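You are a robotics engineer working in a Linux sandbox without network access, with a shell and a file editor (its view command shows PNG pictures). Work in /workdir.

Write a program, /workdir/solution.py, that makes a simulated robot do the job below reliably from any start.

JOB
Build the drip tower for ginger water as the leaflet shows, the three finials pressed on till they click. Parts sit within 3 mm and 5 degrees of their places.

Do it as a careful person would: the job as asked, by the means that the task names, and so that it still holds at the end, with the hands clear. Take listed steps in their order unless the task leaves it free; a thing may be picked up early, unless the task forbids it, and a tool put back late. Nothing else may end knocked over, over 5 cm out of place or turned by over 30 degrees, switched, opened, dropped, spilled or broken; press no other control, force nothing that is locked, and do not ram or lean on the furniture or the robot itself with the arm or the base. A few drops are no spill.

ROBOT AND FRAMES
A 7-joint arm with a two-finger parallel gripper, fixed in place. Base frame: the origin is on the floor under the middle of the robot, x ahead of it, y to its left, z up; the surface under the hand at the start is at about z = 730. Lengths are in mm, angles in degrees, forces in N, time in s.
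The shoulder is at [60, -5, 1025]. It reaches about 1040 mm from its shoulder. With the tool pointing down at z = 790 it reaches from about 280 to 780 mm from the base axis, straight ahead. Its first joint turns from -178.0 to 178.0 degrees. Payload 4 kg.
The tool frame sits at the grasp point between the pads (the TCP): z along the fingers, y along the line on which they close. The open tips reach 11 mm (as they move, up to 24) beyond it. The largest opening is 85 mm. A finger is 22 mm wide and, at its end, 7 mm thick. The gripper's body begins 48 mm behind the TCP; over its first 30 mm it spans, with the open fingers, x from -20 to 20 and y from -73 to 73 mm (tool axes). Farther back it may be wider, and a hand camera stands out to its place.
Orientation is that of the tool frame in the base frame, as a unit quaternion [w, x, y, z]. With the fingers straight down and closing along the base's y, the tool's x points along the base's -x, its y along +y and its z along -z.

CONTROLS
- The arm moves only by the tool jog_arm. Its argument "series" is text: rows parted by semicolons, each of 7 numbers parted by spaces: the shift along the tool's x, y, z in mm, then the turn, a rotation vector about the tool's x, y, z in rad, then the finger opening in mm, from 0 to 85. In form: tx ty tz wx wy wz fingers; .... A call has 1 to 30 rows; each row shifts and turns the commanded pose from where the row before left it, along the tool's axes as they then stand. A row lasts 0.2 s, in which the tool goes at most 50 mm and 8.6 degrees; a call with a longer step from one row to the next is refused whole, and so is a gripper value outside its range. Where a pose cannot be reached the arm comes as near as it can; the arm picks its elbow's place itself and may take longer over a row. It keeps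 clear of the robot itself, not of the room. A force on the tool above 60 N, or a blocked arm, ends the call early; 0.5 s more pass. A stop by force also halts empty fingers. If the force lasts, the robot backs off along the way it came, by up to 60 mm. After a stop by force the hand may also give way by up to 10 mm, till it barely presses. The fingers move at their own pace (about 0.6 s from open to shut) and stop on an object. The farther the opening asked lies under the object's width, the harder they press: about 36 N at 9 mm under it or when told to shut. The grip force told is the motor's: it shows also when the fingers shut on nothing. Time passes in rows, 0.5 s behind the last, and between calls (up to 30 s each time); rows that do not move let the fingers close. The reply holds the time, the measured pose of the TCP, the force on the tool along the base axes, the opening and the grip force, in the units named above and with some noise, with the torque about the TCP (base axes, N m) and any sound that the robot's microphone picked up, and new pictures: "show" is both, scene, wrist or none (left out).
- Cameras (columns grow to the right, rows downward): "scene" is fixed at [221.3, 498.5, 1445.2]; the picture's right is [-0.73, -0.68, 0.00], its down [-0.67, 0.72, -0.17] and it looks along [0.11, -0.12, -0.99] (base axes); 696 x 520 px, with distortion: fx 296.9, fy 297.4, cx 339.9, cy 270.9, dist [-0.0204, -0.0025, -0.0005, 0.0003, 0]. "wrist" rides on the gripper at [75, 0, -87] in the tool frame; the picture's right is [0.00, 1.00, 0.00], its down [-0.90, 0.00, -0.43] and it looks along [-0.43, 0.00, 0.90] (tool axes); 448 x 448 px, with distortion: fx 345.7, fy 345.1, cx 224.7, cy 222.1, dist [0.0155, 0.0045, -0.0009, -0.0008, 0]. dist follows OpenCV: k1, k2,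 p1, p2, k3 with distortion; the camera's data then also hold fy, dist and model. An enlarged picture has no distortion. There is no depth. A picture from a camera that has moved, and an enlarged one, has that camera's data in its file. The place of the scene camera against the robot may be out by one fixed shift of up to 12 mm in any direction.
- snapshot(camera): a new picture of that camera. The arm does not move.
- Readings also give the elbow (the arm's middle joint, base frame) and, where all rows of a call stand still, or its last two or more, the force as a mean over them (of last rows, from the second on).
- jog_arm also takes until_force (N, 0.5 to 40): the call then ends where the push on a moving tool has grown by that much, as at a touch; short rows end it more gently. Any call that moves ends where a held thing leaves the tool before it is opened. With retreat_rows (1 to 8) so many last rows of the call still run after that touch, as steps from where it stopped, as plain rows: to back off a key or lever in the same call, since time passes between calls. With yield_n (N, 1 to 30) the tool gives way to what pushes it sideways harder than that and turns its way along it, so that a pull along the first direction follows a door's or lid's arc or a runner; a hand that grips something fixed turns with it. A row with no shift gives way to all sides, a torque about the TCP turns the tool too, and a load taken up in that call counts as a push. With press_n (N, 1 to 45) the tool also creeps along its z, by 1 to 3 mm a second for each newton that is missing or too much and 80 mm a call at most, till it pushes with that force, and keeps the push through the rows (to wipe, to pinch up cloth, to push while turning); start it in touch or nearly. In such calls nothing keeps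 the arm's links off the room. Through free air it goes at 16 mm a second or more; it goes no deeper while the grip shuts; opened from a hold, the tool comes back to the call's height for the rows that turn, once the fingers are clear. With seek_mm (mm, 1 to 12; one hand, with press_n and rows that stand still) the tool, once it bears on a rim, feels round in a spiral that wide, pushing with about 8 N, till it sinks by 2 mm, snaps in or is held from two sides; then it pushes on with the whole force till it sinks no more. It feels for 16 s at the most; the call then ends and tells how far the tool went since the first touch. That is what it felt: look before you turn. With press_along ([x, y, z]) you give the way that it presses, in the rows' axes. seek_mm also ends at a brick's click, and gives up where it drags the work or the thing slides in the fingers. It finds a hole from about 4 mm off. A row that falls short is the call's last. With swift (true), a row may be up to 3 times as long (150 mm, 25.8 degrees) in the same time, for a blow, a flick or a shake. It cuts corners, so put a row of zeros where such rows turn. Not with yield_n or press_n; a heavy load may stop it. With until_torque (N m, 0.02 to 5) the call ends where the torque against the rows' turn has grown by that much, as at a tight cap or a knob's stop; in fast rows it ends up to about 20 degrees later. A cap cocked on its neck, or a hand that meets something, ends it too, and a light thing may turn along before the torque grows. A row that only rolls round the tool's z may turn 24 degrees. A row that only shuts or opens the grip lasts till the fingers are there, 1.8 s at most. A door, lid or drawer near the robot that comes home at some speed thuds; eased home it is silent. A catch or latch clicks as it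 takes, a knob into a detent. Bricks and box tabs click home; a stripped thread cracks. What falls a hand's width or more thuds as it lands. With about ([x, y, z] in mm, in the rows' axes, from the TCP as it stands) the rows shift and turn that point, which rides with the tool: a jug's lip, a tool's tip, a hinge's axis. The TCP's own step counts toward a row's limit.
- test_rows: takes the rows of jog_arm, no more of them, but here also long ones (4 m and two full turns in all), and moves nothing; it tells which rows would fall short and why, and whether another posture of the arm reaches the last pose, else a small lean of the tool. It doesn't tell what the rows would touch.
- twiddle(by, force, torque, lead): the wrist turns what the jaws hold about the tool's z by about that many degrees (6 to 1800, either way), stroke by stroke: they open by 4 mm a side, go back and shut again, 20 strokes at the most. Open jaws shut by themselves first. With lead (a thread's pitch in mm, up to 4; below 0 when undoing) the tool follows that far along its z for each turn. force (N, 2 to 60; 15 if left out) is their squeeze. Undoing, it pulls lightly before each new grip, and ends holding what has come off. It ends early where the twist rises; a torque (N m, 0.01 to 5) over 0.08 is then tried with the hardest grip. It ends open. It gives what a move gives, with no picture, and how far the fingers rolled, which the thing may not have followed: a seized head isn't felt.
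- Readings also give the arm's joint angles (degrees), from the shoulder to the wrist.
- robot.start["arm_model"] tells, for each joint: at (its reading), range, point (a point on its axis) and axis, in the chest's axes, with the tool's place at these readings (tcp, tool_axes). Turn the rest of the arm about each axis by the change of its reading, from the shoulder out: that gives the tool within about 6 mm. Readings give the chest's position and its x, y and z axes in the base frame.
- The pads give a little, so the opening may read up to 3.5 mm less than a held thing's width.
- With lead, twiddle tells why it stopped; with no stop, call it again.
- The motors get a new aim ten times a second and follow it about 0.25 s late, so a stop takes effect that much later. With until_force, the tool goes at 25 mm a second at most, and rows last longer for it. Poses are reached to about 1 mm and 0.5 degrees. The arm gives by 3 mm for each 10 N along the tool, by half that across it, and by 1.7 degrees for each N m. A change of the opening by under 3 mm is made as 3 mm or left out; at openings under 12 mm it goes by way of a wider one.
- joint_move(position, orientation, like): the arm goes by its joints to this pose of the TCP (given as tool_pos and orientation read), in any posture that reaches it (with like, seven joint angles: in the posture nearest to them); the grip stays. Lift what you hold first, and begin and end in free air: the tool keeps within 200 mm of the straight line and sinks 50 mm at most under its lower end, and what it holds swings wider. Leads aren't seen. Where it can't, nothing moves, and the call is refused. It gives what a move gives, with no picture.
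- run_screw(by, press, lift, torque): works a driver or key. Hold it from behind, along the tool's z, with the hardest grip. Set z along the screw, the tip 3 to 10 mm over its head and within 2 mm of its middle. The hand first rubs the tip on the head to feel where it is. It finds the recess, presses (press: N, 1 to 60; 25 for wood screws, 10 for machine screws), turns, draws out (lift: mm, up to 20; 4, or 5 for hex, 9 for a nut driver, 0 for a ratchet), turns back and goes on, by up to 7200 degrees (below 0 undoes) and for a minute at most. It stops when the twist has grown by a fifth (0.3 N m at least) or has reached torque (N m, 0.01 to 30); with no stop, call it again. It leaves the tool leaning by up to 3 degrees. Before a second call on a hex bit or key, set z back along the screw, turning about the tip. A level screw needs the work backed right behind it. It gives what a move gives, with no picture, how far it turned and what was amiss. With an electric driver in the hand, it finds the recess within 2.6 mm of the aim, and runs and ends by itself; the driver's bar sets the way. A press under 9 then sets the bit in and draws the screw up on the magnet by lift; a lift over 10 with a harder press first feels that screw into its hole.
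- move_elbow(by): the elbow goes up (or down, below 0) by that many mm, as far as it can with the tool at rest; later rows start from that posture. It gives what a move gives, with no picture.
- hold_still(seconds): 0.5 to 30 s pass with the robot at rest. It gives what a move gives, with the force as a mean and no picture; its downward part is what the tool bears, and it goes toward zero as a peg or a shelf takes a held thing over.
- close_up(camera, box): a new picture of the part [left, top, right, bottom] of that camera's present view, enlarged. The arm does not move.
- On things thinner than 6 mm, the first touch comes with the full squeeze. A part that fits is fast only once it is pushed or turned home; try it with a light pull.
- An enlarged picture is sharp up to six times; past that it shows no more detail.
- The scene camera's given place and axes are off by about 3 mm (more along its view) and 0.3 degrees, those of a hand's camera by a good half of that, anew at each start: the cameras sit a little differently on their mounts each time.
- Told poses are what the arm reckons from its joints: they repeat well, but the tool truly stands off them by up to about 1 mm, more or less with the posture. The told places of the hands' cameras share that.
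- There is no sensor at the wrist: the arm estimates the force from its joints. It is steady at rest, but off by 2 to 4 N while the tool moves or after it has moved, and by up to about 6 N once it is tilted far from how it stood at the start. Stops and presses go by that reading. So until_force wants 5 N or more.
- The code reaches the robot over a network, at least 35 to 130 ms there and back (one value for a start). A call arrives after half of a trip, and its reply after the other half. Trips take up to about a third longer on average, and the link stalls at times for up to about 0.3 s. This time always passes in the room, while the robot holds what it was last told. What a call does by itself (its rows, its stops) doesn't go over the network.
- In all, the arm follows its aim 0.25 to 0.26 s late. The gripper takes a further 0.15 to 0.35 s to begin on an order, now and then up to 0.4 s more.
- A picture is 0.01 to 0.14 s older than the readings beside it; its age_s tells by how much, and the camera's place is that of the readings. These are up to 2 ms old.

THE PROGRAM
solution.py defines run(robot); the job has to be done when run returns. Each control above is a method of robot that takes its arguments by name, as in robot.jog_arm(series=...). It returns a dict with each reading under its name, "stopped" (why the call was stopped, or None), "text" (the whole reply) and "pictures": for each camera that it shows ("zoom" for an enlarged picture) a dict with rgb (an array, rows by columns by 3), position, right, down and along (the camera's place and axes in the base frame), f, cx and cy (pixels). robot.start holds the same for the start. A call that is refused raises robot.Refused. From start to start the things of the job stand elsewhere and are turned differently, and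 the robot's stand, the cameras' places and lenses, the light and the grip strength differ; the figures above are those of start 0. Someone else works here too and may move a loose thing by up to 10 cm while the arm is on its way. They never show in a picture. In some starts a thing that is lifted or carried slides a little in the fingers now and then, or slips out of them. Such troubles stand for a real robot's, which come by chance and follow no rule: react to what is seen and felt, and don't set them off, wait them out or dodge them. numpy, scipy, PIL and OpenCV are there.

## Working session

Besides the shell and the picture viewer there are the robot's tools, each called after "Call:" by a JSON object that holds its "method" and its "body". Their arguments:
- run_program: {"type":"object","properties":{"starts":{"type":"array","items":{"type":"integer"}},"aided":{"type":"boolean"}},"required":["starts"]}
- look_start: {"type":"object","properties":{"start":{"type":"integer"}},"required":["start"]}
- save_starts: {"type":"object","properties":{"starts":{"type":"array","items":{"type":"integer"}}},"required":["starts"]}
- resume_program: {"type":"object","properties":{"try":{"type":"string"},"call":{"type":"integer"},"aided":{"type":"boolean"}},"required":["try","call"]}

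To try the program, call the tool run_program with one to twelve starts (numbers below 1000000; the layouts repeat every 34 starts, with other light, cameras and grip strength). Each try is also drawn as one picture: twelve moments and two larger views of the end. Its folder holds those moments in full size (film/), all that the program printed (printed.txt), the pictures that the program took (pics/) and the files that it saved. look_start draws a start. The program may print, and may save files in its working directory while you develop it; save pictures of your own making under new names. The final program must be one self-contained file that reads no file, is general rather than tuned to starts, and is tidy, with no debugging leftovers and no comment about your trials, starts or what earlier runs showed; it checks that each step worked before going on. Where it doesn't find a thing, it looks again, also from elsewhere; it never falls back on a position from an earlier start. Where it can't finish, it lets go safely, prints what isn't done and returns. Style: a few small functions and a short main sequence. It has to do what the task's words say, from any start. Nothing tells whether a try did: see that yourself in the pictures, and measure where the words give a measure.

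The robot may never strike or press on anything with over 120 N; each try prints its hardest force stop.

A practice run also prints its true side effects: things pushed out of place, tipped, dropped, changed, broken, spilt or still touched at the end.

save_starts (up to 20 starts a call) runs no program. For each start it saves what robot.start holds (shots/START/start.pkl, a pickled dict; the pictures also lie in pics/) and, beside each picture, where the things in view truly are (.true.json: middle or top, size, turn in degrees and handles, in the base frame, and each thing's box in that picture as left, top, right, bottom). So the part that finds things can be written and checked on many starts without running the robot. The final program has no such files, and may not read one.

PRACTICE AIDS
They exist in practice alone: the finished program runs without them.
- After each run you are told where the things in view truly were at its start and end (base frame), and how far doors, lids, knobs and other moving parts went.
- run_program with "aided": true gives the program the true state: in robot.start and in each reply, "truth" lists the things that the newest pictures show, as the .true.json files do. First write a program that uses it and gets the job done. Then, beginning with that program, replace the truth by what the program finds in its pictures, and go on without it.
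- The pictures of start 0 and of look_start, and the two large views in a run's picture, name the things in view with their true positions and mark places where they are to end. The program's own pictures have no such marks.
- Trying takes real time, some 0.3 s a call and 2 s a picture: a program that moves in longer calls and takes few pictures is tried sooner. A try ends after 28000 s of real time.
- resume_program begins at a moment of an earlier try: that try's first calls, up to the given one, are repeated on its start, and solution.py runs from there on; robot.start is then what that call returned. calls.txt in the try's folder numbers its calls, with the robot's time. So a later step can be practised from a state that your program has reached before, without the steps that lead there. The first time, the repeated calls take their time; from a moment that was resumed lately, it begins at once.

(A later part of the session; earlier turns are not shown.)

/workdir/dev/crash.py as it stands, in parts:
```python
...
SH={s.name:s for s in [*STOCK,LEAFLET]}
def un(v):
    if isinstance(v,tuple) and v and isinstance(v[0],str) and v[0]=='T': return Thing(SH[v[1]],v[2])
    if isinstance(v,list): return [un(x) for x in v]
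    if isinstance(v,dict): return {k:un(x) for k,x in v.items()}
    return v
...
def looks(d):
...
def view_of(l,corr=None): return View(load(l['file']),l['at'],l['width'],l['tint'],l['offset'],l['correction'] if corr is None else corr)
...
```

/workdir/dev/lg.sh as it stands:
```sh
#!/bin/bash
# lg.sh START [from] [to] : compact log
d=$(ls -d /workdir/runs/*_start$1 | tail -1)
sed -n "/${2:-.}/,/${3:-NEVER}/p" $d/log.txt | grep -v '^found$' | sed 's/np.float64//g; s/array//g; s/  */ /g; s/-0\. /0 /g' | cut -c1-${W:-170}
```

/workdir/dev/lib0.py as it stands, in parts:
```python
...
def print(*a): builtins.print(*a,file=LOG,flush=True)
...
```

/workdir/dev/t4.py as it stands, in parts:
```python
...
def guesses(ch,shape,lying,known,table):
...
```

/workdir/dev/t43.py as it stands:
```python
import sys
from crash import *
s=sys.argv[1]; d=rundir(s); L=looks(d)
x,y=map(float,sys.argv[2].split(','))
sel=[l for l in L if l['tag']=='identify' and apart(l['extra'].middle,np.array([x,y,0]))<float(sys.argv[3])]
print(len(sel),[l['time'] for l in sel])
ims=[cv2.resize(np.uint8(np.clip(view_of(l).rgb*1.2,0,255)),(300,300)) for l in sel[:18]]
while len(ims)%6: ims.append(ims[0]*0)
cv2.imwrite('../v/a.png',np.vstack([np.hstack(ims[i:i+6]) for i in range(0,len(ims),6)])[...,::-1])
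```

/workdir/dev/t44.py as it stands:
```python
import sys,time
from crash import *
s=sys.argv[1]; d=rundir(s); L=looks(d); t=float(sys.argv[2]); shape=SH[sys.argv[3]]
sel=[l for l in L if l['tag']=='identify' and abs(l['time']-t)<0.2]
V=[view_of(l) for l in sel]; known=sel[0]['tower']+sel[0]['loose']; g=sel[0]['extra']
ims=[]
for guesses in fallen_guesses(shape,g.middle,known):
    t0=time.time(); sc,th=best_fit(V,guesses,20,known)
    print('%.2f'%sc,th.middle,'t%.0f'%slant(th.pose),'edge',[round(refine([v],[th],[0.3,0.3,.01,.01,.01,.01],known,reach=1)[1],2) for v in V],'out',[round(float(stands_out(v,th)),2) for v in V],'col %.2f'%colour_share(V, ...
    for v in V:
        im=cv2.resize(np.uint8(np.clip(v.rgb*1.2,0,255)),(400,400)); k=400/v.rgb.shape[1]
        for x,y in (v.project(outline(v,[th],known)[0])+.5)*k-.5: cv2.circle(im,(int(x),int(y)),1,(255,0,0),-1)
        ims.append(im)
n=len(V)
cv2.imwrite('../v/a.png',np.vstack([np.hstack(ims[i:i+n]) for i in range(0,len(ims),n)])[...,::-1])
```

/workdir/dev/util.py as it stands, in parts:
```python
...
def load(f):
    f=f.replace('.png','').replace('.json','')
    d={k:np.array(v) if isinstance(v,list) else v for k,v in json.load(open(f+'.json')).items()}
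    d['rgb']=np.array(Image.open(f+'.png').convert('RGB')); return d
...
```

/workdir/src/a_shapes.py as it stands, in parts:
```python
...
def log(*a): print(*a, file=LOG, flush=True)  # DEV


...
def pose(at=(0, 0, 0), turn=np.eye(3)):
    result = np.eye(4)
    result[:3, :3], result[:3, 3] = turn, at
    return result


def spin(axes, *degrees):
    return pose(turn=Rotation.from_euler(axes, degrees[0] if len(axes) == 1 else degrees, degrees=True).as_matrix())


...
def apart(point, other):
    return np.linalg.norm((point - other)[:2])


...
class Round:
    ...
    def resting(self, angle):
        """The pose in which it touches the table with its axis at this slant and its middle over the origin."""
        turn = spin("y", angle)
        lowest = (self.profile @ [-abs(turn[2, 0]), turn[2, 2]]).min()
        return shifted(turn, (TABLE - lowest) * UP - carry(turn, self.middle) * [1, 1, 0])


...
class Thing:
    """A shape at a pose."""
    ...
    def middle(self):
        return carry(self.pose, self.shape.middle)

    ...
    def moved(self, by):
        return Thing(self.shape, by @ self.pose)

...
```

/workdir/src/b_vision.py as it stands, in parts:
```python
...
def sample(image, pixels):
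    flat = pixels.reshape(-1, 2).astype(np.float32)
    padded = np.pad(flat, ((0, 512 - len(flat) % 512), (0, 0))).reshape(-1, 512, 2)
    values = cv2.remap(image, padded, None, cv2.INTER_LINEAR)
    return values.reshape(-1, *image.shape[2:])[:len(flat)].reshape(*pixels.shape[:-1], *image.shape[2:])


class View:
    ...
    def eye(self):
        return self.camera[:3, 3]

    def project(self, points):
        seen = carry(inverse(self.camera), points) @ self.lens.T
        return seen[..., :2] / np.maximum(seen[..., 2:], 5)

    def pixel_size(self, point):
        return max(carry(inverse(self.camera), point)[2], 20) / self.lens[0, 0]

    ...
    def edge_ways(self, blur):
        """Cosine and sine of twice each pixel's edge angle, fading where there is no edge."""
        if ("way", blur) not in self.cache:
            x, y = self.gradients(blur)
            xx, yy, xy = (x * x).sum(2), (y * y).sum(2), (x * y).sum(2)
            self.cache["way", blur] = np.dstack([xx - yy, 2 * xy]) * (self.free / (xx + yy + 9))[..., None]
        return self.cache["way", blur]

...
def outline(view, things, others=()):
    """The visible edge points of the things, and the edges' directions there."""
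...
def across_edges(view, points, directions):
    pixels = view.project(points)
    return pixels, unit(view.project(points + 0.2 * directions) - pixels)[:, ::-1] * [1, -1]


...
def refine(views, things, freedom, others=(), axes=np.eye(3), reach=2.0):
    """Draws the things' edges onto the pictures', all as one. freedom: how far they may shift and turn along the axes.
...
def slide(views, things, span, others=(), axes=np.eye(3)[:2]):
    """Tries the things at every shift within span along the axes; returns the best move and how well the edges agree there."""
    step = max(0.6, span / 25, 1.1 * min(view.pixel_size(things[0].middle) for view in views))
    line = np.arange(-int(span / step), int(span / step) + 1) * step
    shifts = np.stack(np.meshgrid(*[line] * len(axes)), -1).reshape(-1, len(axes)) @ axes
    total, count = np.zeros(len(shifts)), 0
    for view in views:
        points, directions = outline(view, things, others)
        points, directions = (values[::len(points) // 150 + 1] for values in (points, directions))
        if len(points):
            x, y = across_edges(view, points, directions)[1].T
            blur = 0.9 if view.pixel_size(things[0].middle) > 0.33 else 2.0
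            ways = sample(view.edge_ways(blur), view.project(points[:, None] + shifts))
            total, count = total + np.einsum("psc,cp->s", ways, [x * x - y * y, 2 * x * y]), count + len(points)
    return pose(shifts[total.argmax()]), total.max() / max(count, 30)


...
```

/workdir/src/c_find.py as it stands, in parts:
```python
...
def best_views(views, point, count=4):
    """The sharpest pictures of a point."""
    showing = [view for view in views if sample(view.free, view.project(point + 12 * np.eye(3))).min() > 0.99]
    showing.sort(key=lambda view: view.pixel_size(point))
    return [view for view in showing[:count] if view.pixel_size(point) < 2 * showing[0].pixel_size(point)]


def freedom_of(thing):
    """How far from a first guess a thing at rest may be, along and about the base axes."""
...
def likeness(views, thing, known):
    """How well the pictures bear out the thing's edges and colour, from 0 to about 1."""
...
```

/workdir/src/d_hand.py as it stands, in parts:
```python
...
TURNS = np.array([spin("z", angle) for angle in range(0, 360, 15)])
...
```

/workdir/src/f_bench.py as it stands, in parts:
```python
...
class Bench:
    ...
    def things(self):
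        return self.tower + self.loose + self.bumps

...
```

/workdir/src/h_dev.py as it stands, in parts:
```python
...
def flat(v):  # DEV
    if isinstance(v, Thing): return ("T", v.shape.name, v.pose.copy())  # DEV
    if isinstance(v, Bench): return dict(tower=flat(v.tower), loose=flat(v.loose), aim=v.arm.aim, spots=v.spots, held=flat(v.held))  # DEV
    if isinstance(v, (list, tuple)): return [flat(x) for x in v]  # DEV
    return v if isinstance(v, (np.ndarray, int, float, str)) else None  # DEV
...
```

View /workdir/v/a.png

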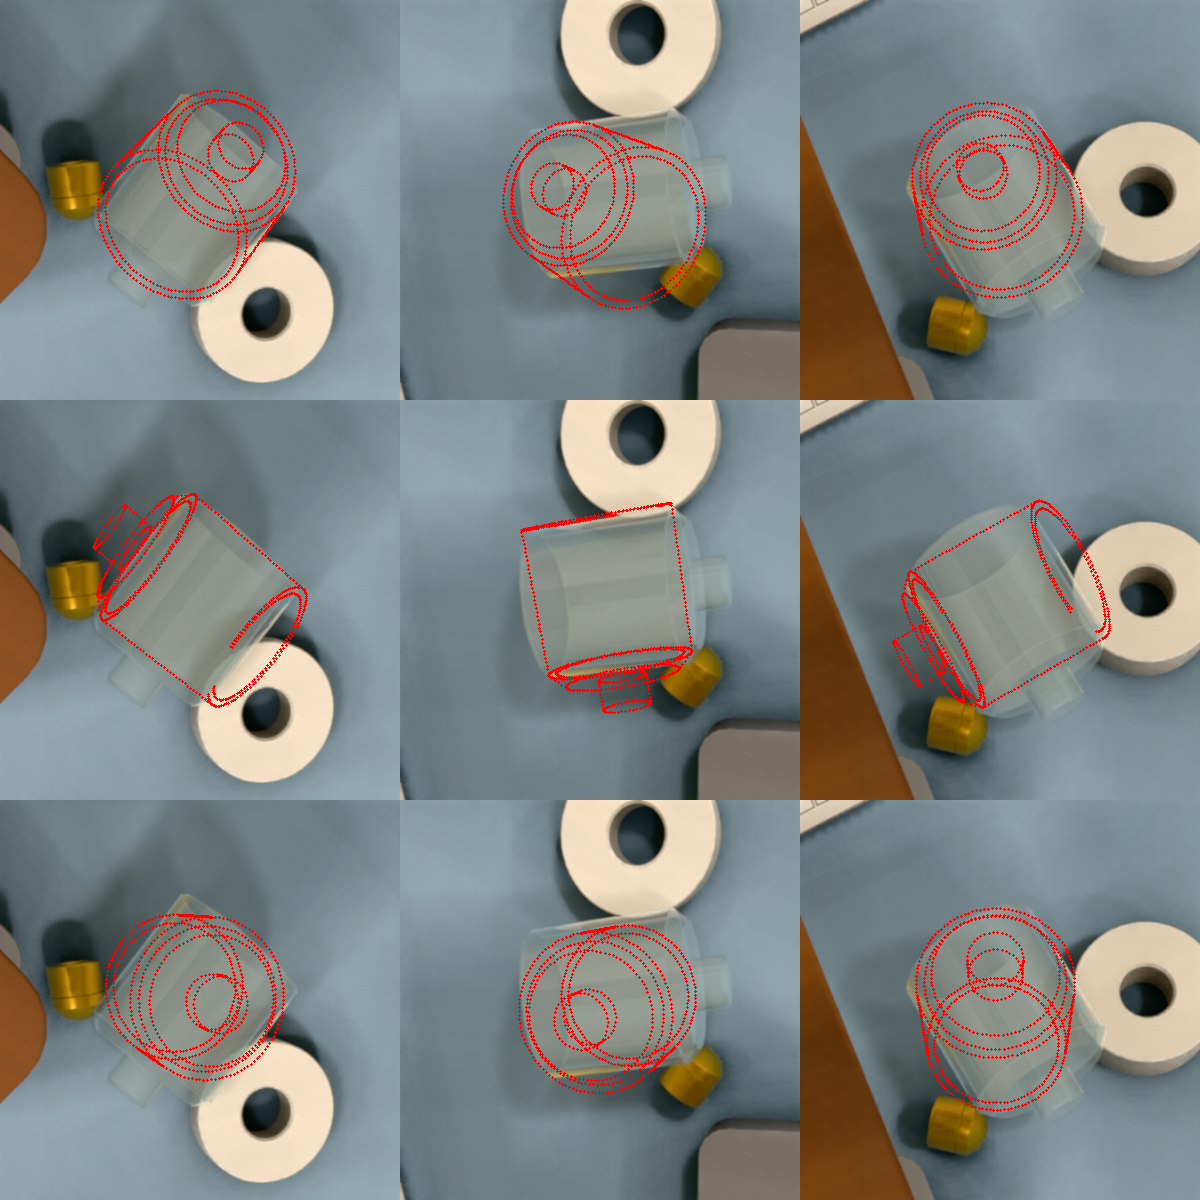

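```bash
cd /workdir/dev && cat > t45.py <<'EOF'
# collect identify sets with lying parts
import re
from crash import *
out=[]
for d in sorted(glob.glob('/workdir/runs/03[3-6]_start*')):
    try: L=[l for l in looks(d) if l['tag']=='identify']
    except Exception as e: print(d,e); continue
    groups={}
    for l in L: groups.setdefault(l['time'],[]).append(l)
    lines=[x for x in open(d+'/log.txt') if x.startswith('  identify')]
    G=list(groups.values()); seen=set()
    for g in G:
        mid=g[0]['extra'].middle
        for x in lines:
            m=re.search(r'identify (.+?) \[(.+?)\] (.+?) (\d\.\d\d) \[(.+?)\] t(\d+)\|',x)
            if m and np.abs(np.array([float(a) for a in m.group(2).split()])-mid).max()<0.1:
                n,s,p,t=m.group(3),float(m.group(4)),np.array([float(a) for a in m.group(5).split()]),int(m.group(6))
                key=(n,tuple((p/8).round()))
                hard=('start37' in d and abs(g[0]['time']-2043.7)<.2) or ('start51' in d and apart(mid,np.array([502,223,0]))<30)
                if (15<t<165 and s>0.5 and p[2]<780 or hard) and key not in seen:
                    seen.add(key); out.append((d,g,'tank' if hard else n,s,p,t)); print(d[-12:],g[0]['time'],n,s,p,t,len(g))
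                break
pickle.dump([(d,[{k:flat(v) if k in('tower','loose','extra') else v for k,v in l.items() if k not in ('held',)} for l in g],*r) for d,g,*r in out],open('lying.pkl','wb'))
EOF
time python3 t45.py
```

```text
/033_start21 978.4 valve 0.56 [417.  45. 750.] 71 2
/034_start27 1351.1 finial 0.67 [ 401. -345.  740.] 89 2
/034_start27 1722.7 finial 0.67 [ 401. -345.  741.] 89 2
/034_start29 599.1 ginger basket 0.69 [888. 133. 757.] 90 3
/035_start18 298.5 carafe 0.64 [ 640. -220.  758.] 92 3
/035_start31 303.4 carafe 0.88 [737.  69. 759.] 92 3
/035_start31 627.9 funnel 0.73 [238. 483. 752.] 51 3
s/035_start5 343.3 pale post 0.78 [439. 383. 739.] 90 3
s/035_start9 172.5 funnel 0.73 [179. 326. 752.] 51 2
s/035_start9 355.5 pale post 0.69 [365. 441. 738.] 90 3
/036_start37 293.2 tank 0.61 [654. 202. 764.] 39 3
/036_start37 744.5 funnel 0.65 [607. 379. 752.] 51 3
/036_start37 843.2 funnel 0.69 [513.  55. 752.] 51 2
/036_start37 2043.7 tank 0.3 [687. 274. 759.] 90 3
/036_start46 1067.4 finial 0.63 [467. 211. 741.] 89 2
/036_start46 1090.1 valve 0.57 [495. 194. 750.] 72 2
/036_start46 1302.5 finial 0.63 [467. 211. 740.] 89 2
/036_start46 1893.1 valve 0.6 [487. 184. 749.] 72 2
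/036_start46 2260.8 valve 0.62 [506. 183. 750.] 72 2
/036_start51 1589.6 dark post 0.66 [379. 482. 743.] 87 3
/036_start51 1841.7 dark post 0.64 [490. 286. 739.] 90 2
/036_start51 2091.1 finial 0.67 [713.   6. 742.] 131 3
/036_start51 2330.4 finial 0.59 [133. 594. 739.] 88 3
/036_start51 2577.4 tank 0.35 [500. 222. 758.] 91 3
/036_start51 2883.7 tank 0.35 [516. 214. 759.] 89 3
/036_start54 647.6 funnel 0.72 [402. 216. 752.] 51 2
/036_start56 201.7 funnel 0.68 [235. 288. 752.] 51 2
real	0m6.884s
user	0m4.373s
sys	0m0.081s
```

```bash
cd /workdir/dev && cat > t46.py <<'EOF'
import sys
from crash import *
import crash as C
import data as Dm
S=pickle.load(open('lying.pkl','rb'))
def slide2(views, things, span, others=(), axes=np.eye(3)[:2], soft=0.0):
    step = max(0.6, span / 25, 1.1 * min(view.pixel_size(things[0].middle) for view in views), soft)
    line = np.arange(-int(span / step), int(span / step) + 1) * step
    shifts = np.stack(np.meshgrid(*[line] * len(axes)), -1).reshape(-1, len(axes)) @ axes
    total, count = np.zeros(len(shifts)), 0
    for view in views:
        points, directions = outline(view, things, others)
        points, directions = (values[::len(points) // 150 + 1] for values in (points, directions))
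        if len(points):
            x, y = across_edges(view, points, directions)[1].T
            size=view.pixel_size(things[0].middle)
            blur = 0.9 if size > 0.33 else 2.0
            W=view.edge_ways(blur)
            if soft:
                key=('soft',soft)
                if key not in view.cache: view.cache[key]=cv2.GaussianBlur(W,(0,0),soft/size)
                W=view.cache[key]
            ways = sample(W, view.project(points[:, None] + shifts))
            total, count = total + np.einsum("psc,cp->s", ways, [x * x - y * y, 2 * x * y]), count + len(points)
    return pose(shifts[total.argmax()]), total.max() / max(count, 30)
def fit2(views, guesses, span, known, soft, top):
    views, fits = best_views(views, guesses[0].middle), [(0.0, guesses[0])]
    slid = sorted(((*slide2(views, [guess], span, known,soft=soft), guess) for guess in guesses if views), key=lambda entry: -entry[1])
    for move, _, thing in slid[:top]:
        thing = thing.moved(move)
        for reach in (4, 2):
            thing = thing.moved(refine(views, [thing], freedom_of(thing), known, reach=reach)[0])
        fits.append((likeness(views, thing, known), thing))
    return [f[0] for f in fits[1:]]
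for d,g,n,s,p,t in S:
    if len(sys.argv)>1 and n not in sys.argv[1:]: continue
    g=un(g); V=[view_of(l) for l in g]; known=g[0]['tower']+g[0]['loose']; shape=SH[n]
    ang=min(shape.lies,key=lambda a:abs(a-t)); at=pose([*g[0]['extra'].middle[:2],0])
    row=[]
    for soft in (0,1.0,1.8):
        r=[];t0=time.time()
        for off in (0,5,10):
            f=fit2(V,[Thing(shape,at@spin('z',off)@turn@shape.resting(ang)) for turn in TURNS],20,known,soft,5)
            r.append('%.2f/%.2f'%(max(f[:3]),max(f)))
        row.append(' '.join(r)+' %.1fs'%((time.time()-t0)/3))
    print(d[-11:],n[:6].ljust(6),'%.2f'%s,' | '.join(row),flush=True)
EOF
time python3 t46.py
```

```text
033_start21 valve  0.56 0.56/0.56 0.56/0.56 0.56/0.56 1.3s | 0.56/0.56 0.56/0.56 0.56/0.56 1.1s | 0.56/0.56 0.56/0.56 0.56/0.56 0.8s
034_start27 finial 0.67 0.67/0.67 0.67/0.67 0.67/0.67 1.2s | 0.67/0.67 0.29/0.35 0.35/0.67 1.0s | 0.34/0.34 0.33/0.33 0.28/0.28 0.8s
034_start27 finial 0.67 0.67/0.67 0.67/0.67 0.67/0.67 1.2s | 0.67/0.67 0.30/0.34 0.35/0.67 1.0s | 0.34/0.34 0.34/0.34 0.29/0.29 0.8s
034_start29 ginger 0.69 0.69/0.69 0.69/0.69 0.69/0.69 2.7s | 0.69/0.69 0.69/0.69 0.69/0.69 2.6s | 0.69/0.69 0.69/0.69 0.69/0.69 1.9s
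035_start18 carafe 0.64 0.64/0.64 0.64/0.64 0.64/0.64 2.0s | 0.64/0.64 0.64/0.64 0.64/0.64 1.7s | 0.64/0.64 0.64/0.64 0.64/0.64 1.3s
035_start31 carafe 0.88 0.88/0.88 0.57/0.88 0.88/0.88 1.9s | 0.88/0.88 0.56/0.88 0.88/0.88 1.7s | 0.88/0.88 0.57/0.88 0.88/0.88 1.2s
035_start31 funnel 0.73 0.73/0.73 0.73/0.73 0.73/0.73 2.6s | 0.73/0.73 0.73/0.73 0.73/0.73 2.3s | 0.73/0.73 0.73/0.73 0.73/0.73 1.8s
/035_start5 pale p 0.78 0.78/0.78 0.78/0.78 0.78/0.78 1.8s | 0.78/0.78 0.33/0.33 0.78/0.78 1.5s | 0.78/0.78 0.78/0.78 0.78/0.78 1.2s
/035_start9 funnel 0.73 0.73/0.73 0.73/0.73 0.73/0.73 2.0s | 0.73/0.73 0.73/0.73 0.73/0.73 1.8s | 0.73/0.73 0.73/0.73 0.73/0.73 1.5s
/035_start9 pale p 0.69 0.69/0.69 0.69/0.69 0.69/0.69 2.1s | 0.69/0.69 0.69/0.69 0.69/0.69 1.8s | 0.67/0.67 0.69/0.69 0.69/0.69 1.5s
036_start37 tank   0.61 0.61/0.61 0.61/0.61 0.61/0.61 2.6s | 0.61/0.61 0.61/0.61 0.61/0.61 2.0s | 0.61/0.61 0.60/0.60 0.61/0.61 1.4s
036_start37 funnel 0.65 0.65/0.65 0.65/0.65 0.65/0.65 3.3s | 0.65/0.65 0.65/0.65 0.65/0.65 3.0s | 0.65/0.65 0.65/0.65 0.65/0.65 2.5s
036_start37 funnel 0.69 0.69/0.69 0.69/0.69 0.69/0.69 1.5s | 0.69/0.69 0.69/0.69 0.69/0.69 1.4s | 0.69/0.69 0.69/0.69 0.69/0.69 1.1s
036_start37 tank   0.30 0.30/0.52 0.49/0.49 0.49/0.49 2.9s | 0.30/0.30 0.49/0.49 0.49/0.49 2.6s | 0.29/0.29 0.30/0.49 0.49/0.49 2.1s
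036_start46 finial 0.63 0.63/0.63 0.63/0.63 0.62/0.62 0.9s | 0.63/0.63 0.63/0.63 0.63/0.63 0.8s | 0.33/0.62 0.34/0.63 0.33/0.33 0.6s
036_start46 valve  0.57 0.57/0.57 0.57/0.57 0.57/0.57 1.4s | 0.57/0.57 0.57/0.57 0.57/0.57 1.2s | 0.57/0.57 0.57/0.57 0.57/0.57 1.0s
036_start46 finial 0.63 0.63/0.63 0.63/0.63 0.63/0.63 0.9s | 0.63/0.63 0.63/0.63 0.63/0.63 0.8s | 0.35/0.35 0.35/0.63 0.35/0.63 0.6s
036_start46 valve  0.60 0.61/0.62 0.61/0.61 0.61/0.61 1.4s | 0.61/0.62 0.61/0.61 0.61/0.61 1.3s | 0.61/0.62 0.62/0.62 0.61/0.61 0.9s
036_start46 valve  0.62 0.63/0.63 0.63/0.63 0.63/0.63 1.3s | 0.63/0.63 0.63/0.63 0.63/0.63 1.3s | 0.63/0.63 0.63/0.63 0.63/0.63 1.0s
036_start51 dark p 0.66 0.66/0.66 0.50/0.50 0.66/0.66 1.8s | 0.66/0.66 0.68/0.68 0.66/0.66 1.5s | 0.66/0.66 0.67/0.67 0.66/0.66 1.1s
036_start51 dark p 0.64 0.64/0.64 0.64/0.64 0.53/0.53 1.2s | 0.64/0.64 0.64/0.64 0.64/0.64 1.0s | 0.64/0.64 0.64/0.64 0.64/0.64 0.8s
036_start51 finial 0.67 0.67/0.67 0.67/0.67 0.67/0.67 1.5s | 0.67/0.67 0.67/0.67 0.67/0.67 1.2s | 0.67/0.67 0.67/0.67 0.67/0.67 0.9s
036_start51 finial 0.59 0.59/0.59 0.59/0.59 0.59/0.59 1.4s | 0.59/0.59 0.59/0.59 0.59/0.59 1.2s | 0.59/0.59 0.59/0.59 0.59/0.59 0.9s
036_start51 tank   0.35 0.35/0.35 0.35/0.35 0.35/0.35 2.5s | 0.35/0.35 0.35/0.35 0.35/0.35 2.1s | 0.35/0.35 0.35/0.35 0.35/0.35 1.5s
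036_start51 tank   0.35 0.35/0.35 0.35/0.35 0.35/0.35 2.4s | 0.35/0.35 0.35/0.35 0.35/0.35 2.4s | 0.35/0.35 0.35/0.35 0.35/0.35 1.9s
036_start54 funnel 0.72 0.72/0.72 0.72/0.72 0.72/0.72 2.0s | 0.72/0.72 0.72/0.72 0.72/0.72 1.8s | 0.72/0.72 0.72/0.72 0.72/0.72 1.3s
036_start56 funnel 0.68 0.68/0.68 0.68/0.68 0.68/0.68 2.5s | 0.68/0.68 0.68/0.68 0.68/0.68 2.0s | 0.68/0.68 0.68/0.68 0.68/0.68 1.7s
real	6m27.416s
user	6m31.880s
sys	0m4.551s
```

```bash
cd /workdir/dev && python3 t44.py 51 2577.4 tank
```

```text
0.17 [523.2 204.9 764.3] t41 edge [np.float64(0.14), np.float64(0.16), np.float64(0.18)] out [0.48, 0.63, 0.67] col 0.87 2.6s
0.35 [500.5 222.3 758.5] t91 edge [np.float64(0.33), np.float64(0.32), np.float64(0.34)] out [0.51, 0.66, 0.52] col 1.00 2.3s
0.15 [508.2 213.4 767. ] t180 edge [np.float64(0.17), np.float64(0.11), np.float64(0.11)] out [0.54, 0.71, 0.68] col 0.94 0.4s
```

View /workdir/v/a.png

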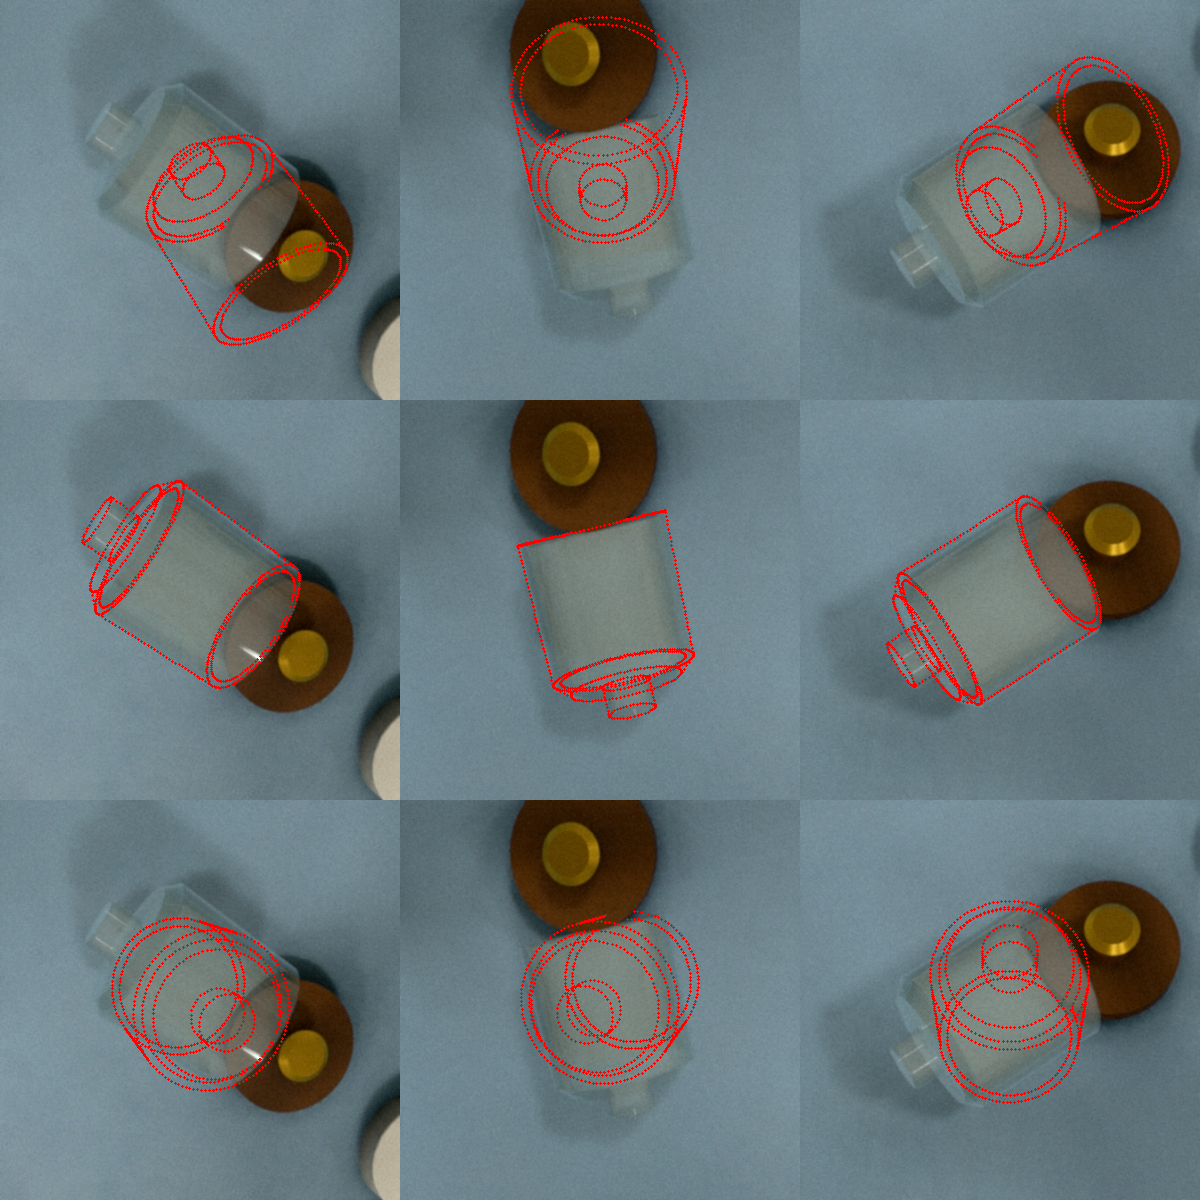

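```bash
cd /workdir/dev && W=230 ./lg.sh 46 "DROPPED finial" | grep -v -E "^ (lag|hold|seat)" | head -90
```

```text
DROPPED finial [591. 58.3 970.9]
TROUBLE the finial slipped out of the fingers 1218.3 [591. 58.3 970.9]
 identify finial [466.7 211.5 741. ] finial 0.63 [467. 211. 740.] t89| finial 0.44 [467. 211. 741.] t0| finial 0.36 [467. 211. 741.] t180| finial 0.29 [465. 210. 741.] t130|
 identify finial [498.9 175.5 741. ] valve 0.60 [495. 194. 749.] t72| finial 0.38 [499. 177. 741.] t88| valve 0.31 [502. 194. 751.] t96| valve 0.24 [499. 193. 754.] t180|
 identify valve [480. 544. 747.] valve 0.09 [461. 545. 751.] t88| valve 0.08 [455. 547. 749.] t78| valve 0.05 [489. 526. 754.] t180| valve 0.04 [497. 527. 747.] t49|
 identify valve [ 584. 316. 1000.] valve 0.07 [ 593. 306. 1002.] t72| valve 0.06 [ 598. 296. 1006.] t90| valve 0.03 [ 588. 299. 1007.] t0| valve 0.03 [ 573. 317. 1000.] t51|
 identify valve [422. 590. 747.] valve 0.09 [421. 575. 747.] t76| valve 0.07 [440. 606. 750.] t99| valve 0.04 [416. 577. 747.] t55| valve 0.03 [437. 597. 754.] t0|
plan cost 3.0
pick finial [819.2 -11.6 741. ] tilt 16 lean 16 [-1.3 0. 31.2]
 sight 0.90 [ 0.8 0 0 ] t0.0
 sight 0.91 [ 0.5 -0.6 0 ] t0.0
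 sight 0.81 [0.2 0. 0. ] t0.0
 width 20.7 22 [-0.2 0.2 0.1]
 in [ 0.8 -0.1 1.5] [-0.6, 0.2, 1.2] 
 placed 0.93 [0.2 0.4 0.2] t0.4 c0.83
 in [ 0.2 -0.1 1.8] [0.2, -0.8, 1.2] 
 HEARD snap 1470.0
 pressed 0 [0.1 0.3 0.4] 10.6 [0.9, -0.8, 13.8] True
 placed 0.96 [-1. 0.1 -0.2] t0.1 c1.00
== finial 1473.6
plan cost 14.0
detour cost 27.3 ('finial', ([682. , 46. , 740.8]), (88.91066465013809), False)
pick finial [467.4 211.5 740.4] tilt 7 lean 96 [-16.7 0. 10.2]
 sight 0.81 [-0.4 0.8 -0.2] t89.4
 sight 0.86 [-0.1 0 0.3] t89.6
TROUBLE the fingers met something by the finial 1520.2 [467.2 211.4 785.1]
found ring 0.50 [707. 212. 730.]|
 identify finial [466.6 211.1 741. ] finial 0.63 [467. 212. 741.] t89| finial 0.46 [467. 211. 741.] t0| finial 0.36 [467. 211. 741.] t180| finial 0.31 [465. 210. 740.] t130|
 identify finial [518.3 187. 741. ] valve 0.62 [499. 192. 750.] t72| finial 0.38 [501. 174. 741.] t89| valve 0.32 [506. 191. 751.] t93| finial 0.31 [519. 187. 741.] t0|
 identify valve [358. 640. 747.] valve 0.07 [379. 653. 751.] t97| valve 0.06 [367. 617. 747.] t76| valve 0.04 [378. 619. 748.] t50| valve 0.03 [372. 646. 754.] t0|
 identify valve [402. 604. 747.] valve 0.07 [414. 581. 747.] t76| valve 0.06 [383. 606. 751.] t92| valve 0.03 [382. 616. 747.] t46| valve 0.02 [418. 582. 754.] t180|
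 identify valve [438. 576. 747.] valve 0.10 [444. 556. 748.] t79| valve 0.09 [451. 597. 751.] t99| valve 0.04 [418. 588. 748.] t48| valve 0.03 [447. 589. 754.] t0|
plan cost 14.0
detour cost 31.6 ('finial', ([198. , 678. , 740.8]), (88.99969119021692), True)
pick finial [500.7 173.5 741.1] tilt 0 lean 89 [-15. -3. 11.2]
 sight 0.33 [-4. 3.5 0. ] t88.4
TROUBLE the fingers met something by the finial 1768.0 [501.1 174.7 797.6]
base 0.60
 identify finial [466.9 211.4 741. ] finial 0.63 [467. 212. 741.] t89| finial 0.43 [467. 211. 741.] t0| finial 0.35 [467. 211. 741.] t180| finial 0.31 [463. 212. 741.] t133|
 identify finial [504.7 174.4 741. ] valve 0.60 [487. 184. 749.] t72| finial 0.45 [486. 163. 741.] t85| valve 0.38 [491. 183. 751.] t96| valve 0.28 [489. 181. 754.] t180|
 identify finial [540.1 513.2 741. ] finial 0.25 [528. 522. 741.] t84| finial 0.16 [537. 514. 741.] t0| finial 0.15 [534. 517. 741.] t131| finial 0.14 [538. 513. 741.] t180|
 identify finial [496.7 177.1 741.1] valve 0.61 [486. 184. 750.] t72| finial 0.47 [485. 167. 740.] t85| valve 0.37 [491. 183. 751.] t95| valve 0.31 [487. 185. 746.] t47|
 identify finial [492. 452. 740.6] finial 0.20 [497. 447. 740.] t86| finial 0.17 [489. 452. 741.] t0| finial 0.14 [490. 447. 741.] t180| finial 0.12 [493. 451. 741.] t131|
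 identify finial [510. 472. 740.6] finial 0.20 [489. 453. 741.] t91| finial 0.13 [490. 450. 741.] t180| finial 0.12 [511. 480. 741.] t0| finial 0.12 [491. 452. 742.] t131|
 identify finial [462. 568. 740.6] finial 0.26 [477. 562. 741.] t85| finial 0.12 [475. 560. 741.] t131| valve 0.11 [443. 558. 748.] t76| valve 0.11 [475. 578. 752.] t99|
 identify valve [ 572. 364. 1000.] finial 0.77 [579. 341. 994.] t0| finial 0.31 [579. 340. 994.] t180| finial 0.18 [584. 345. 994.] t132| finial 0.17 [580. 343. 992.] t89|
 identify valve [440. 498. 747.] finial 0.16 [437. 490. 741.] t0| finial 0.14 [445. 486. 740.] t88| finial 0.11 [439. 491. 741.] t131| finial 0.10 [438. 487. 741.] t180|
 identify valve [386. 618. 747.] finial 0.19 [395. 626. 740.] t84| finial 0.09 [404. 618. 741.] t132| valve 0.06 [373. 612. 748.] t77| valve 0.04 [370. 603. 754.] t0|
plan cost 14.0
detour cost 32.1 ('finial', ([170. , 662. , 740.8]), (88.85435384585541), True)
pick finial [467. 211.6 741.3] tilt 12 lean 89 [-16.8 0.5 11.3]
 sight 0.57 [-0.4 0 0 ] t88.2
 sight 0.58 [-0.1 -0.2 0. ] t87.6
TROUBLE the fingers met something by the finial 2154.9 [465.3 211.5 781.5]
 identify finial [466.1 211.2 741. ] finial 0.60 [467. 212. 741.] t89| finial 0.44 [467. 211. 741.] t0| finial 0.32 [463. 207. 741.] t180| finial 0.31 [466. 211. 742.] t132|
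 identify finial [501.9 192.1 741. ] valve 0.62 [506. 183. 750.] t72| valve 0.30 [511. 182. 751.] t96| valve 0.26 [508. 179. 754.] t180| valve 0.25 [506. 184. 748.] t49|
 identify finial [506.8 163.4 741. ] valve 0.61 [506. 183. 750.] t72| finial 0.31 [505. 166. 740.] t89| valve 0.28 [511. 181. 751.] t94| finial 0.25 [525. 174. 741.] t180|
 identify valve [ 929.7 -246. 754. ] valve 0.11 [ 946. -241. 754.] t0| valve 0.11 [ 931. -260. 751.] t90| valve 0.10 [ 947. -245. 748.] t68| valve 0.07 [ 946. -242. 754.] t180|
 identify valve [328. 620. 747.] valve 0.06 [315. 622. 750.] t97| valve 0.06 [347. 613. 748.] t73| valve 0.03 [349. 622. 746.] t51| valve 0.01 [315. 631. 754.] t0|
 identify valve [280. 472. 781.] valve 0.02 [283. 479. 781.] t58| valve 0.02 [286. 479. 782.] t67| valve 0.02 [293. 480. 785.] t92| valve 0.01 [270. 488. 788.] t0|
 identify valve [308. 440. 781.] valve 0.02 [320. 441. 782.] t67| valve 0.02 [316. 443. 780.] t55| valve 0.02 [301. 453. 788.] t0| valve 0.01 [295. 429. 788.] t180|
plan cost 14.0
detour cost 37.6 ('finial', ([110. , 602. , 740.8]), (88.59852635624391), True)
pick finial [504.6 165.8 740.4] tilt 12 lean 100 [-16.8 1.1 4.9]
 sight 0.31 [-6.4 7.9 0.1] t88.8
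 sight 0.38 [-1. -6.4 0. ] t88.7
TROUBLE the fingers met something by the finial 2431.3 [491.1 165.5 785.6]
```

```bash
cd /workdir/dev && python3 t43.py 46 480,200 45
```

```text
22 [1067.4, 1067.4, 1090.1, 1090.1, 1302.5, 1302.5, 1321.8, 1321.8, 1615.7, 1615.7, 1635.4, 1635.4, 1872.9, 1872.9, 1893.1, 1893.1, 1943.7, 1943.7, 2240.7, 2240.7, 2260.8, 2260.8]
```

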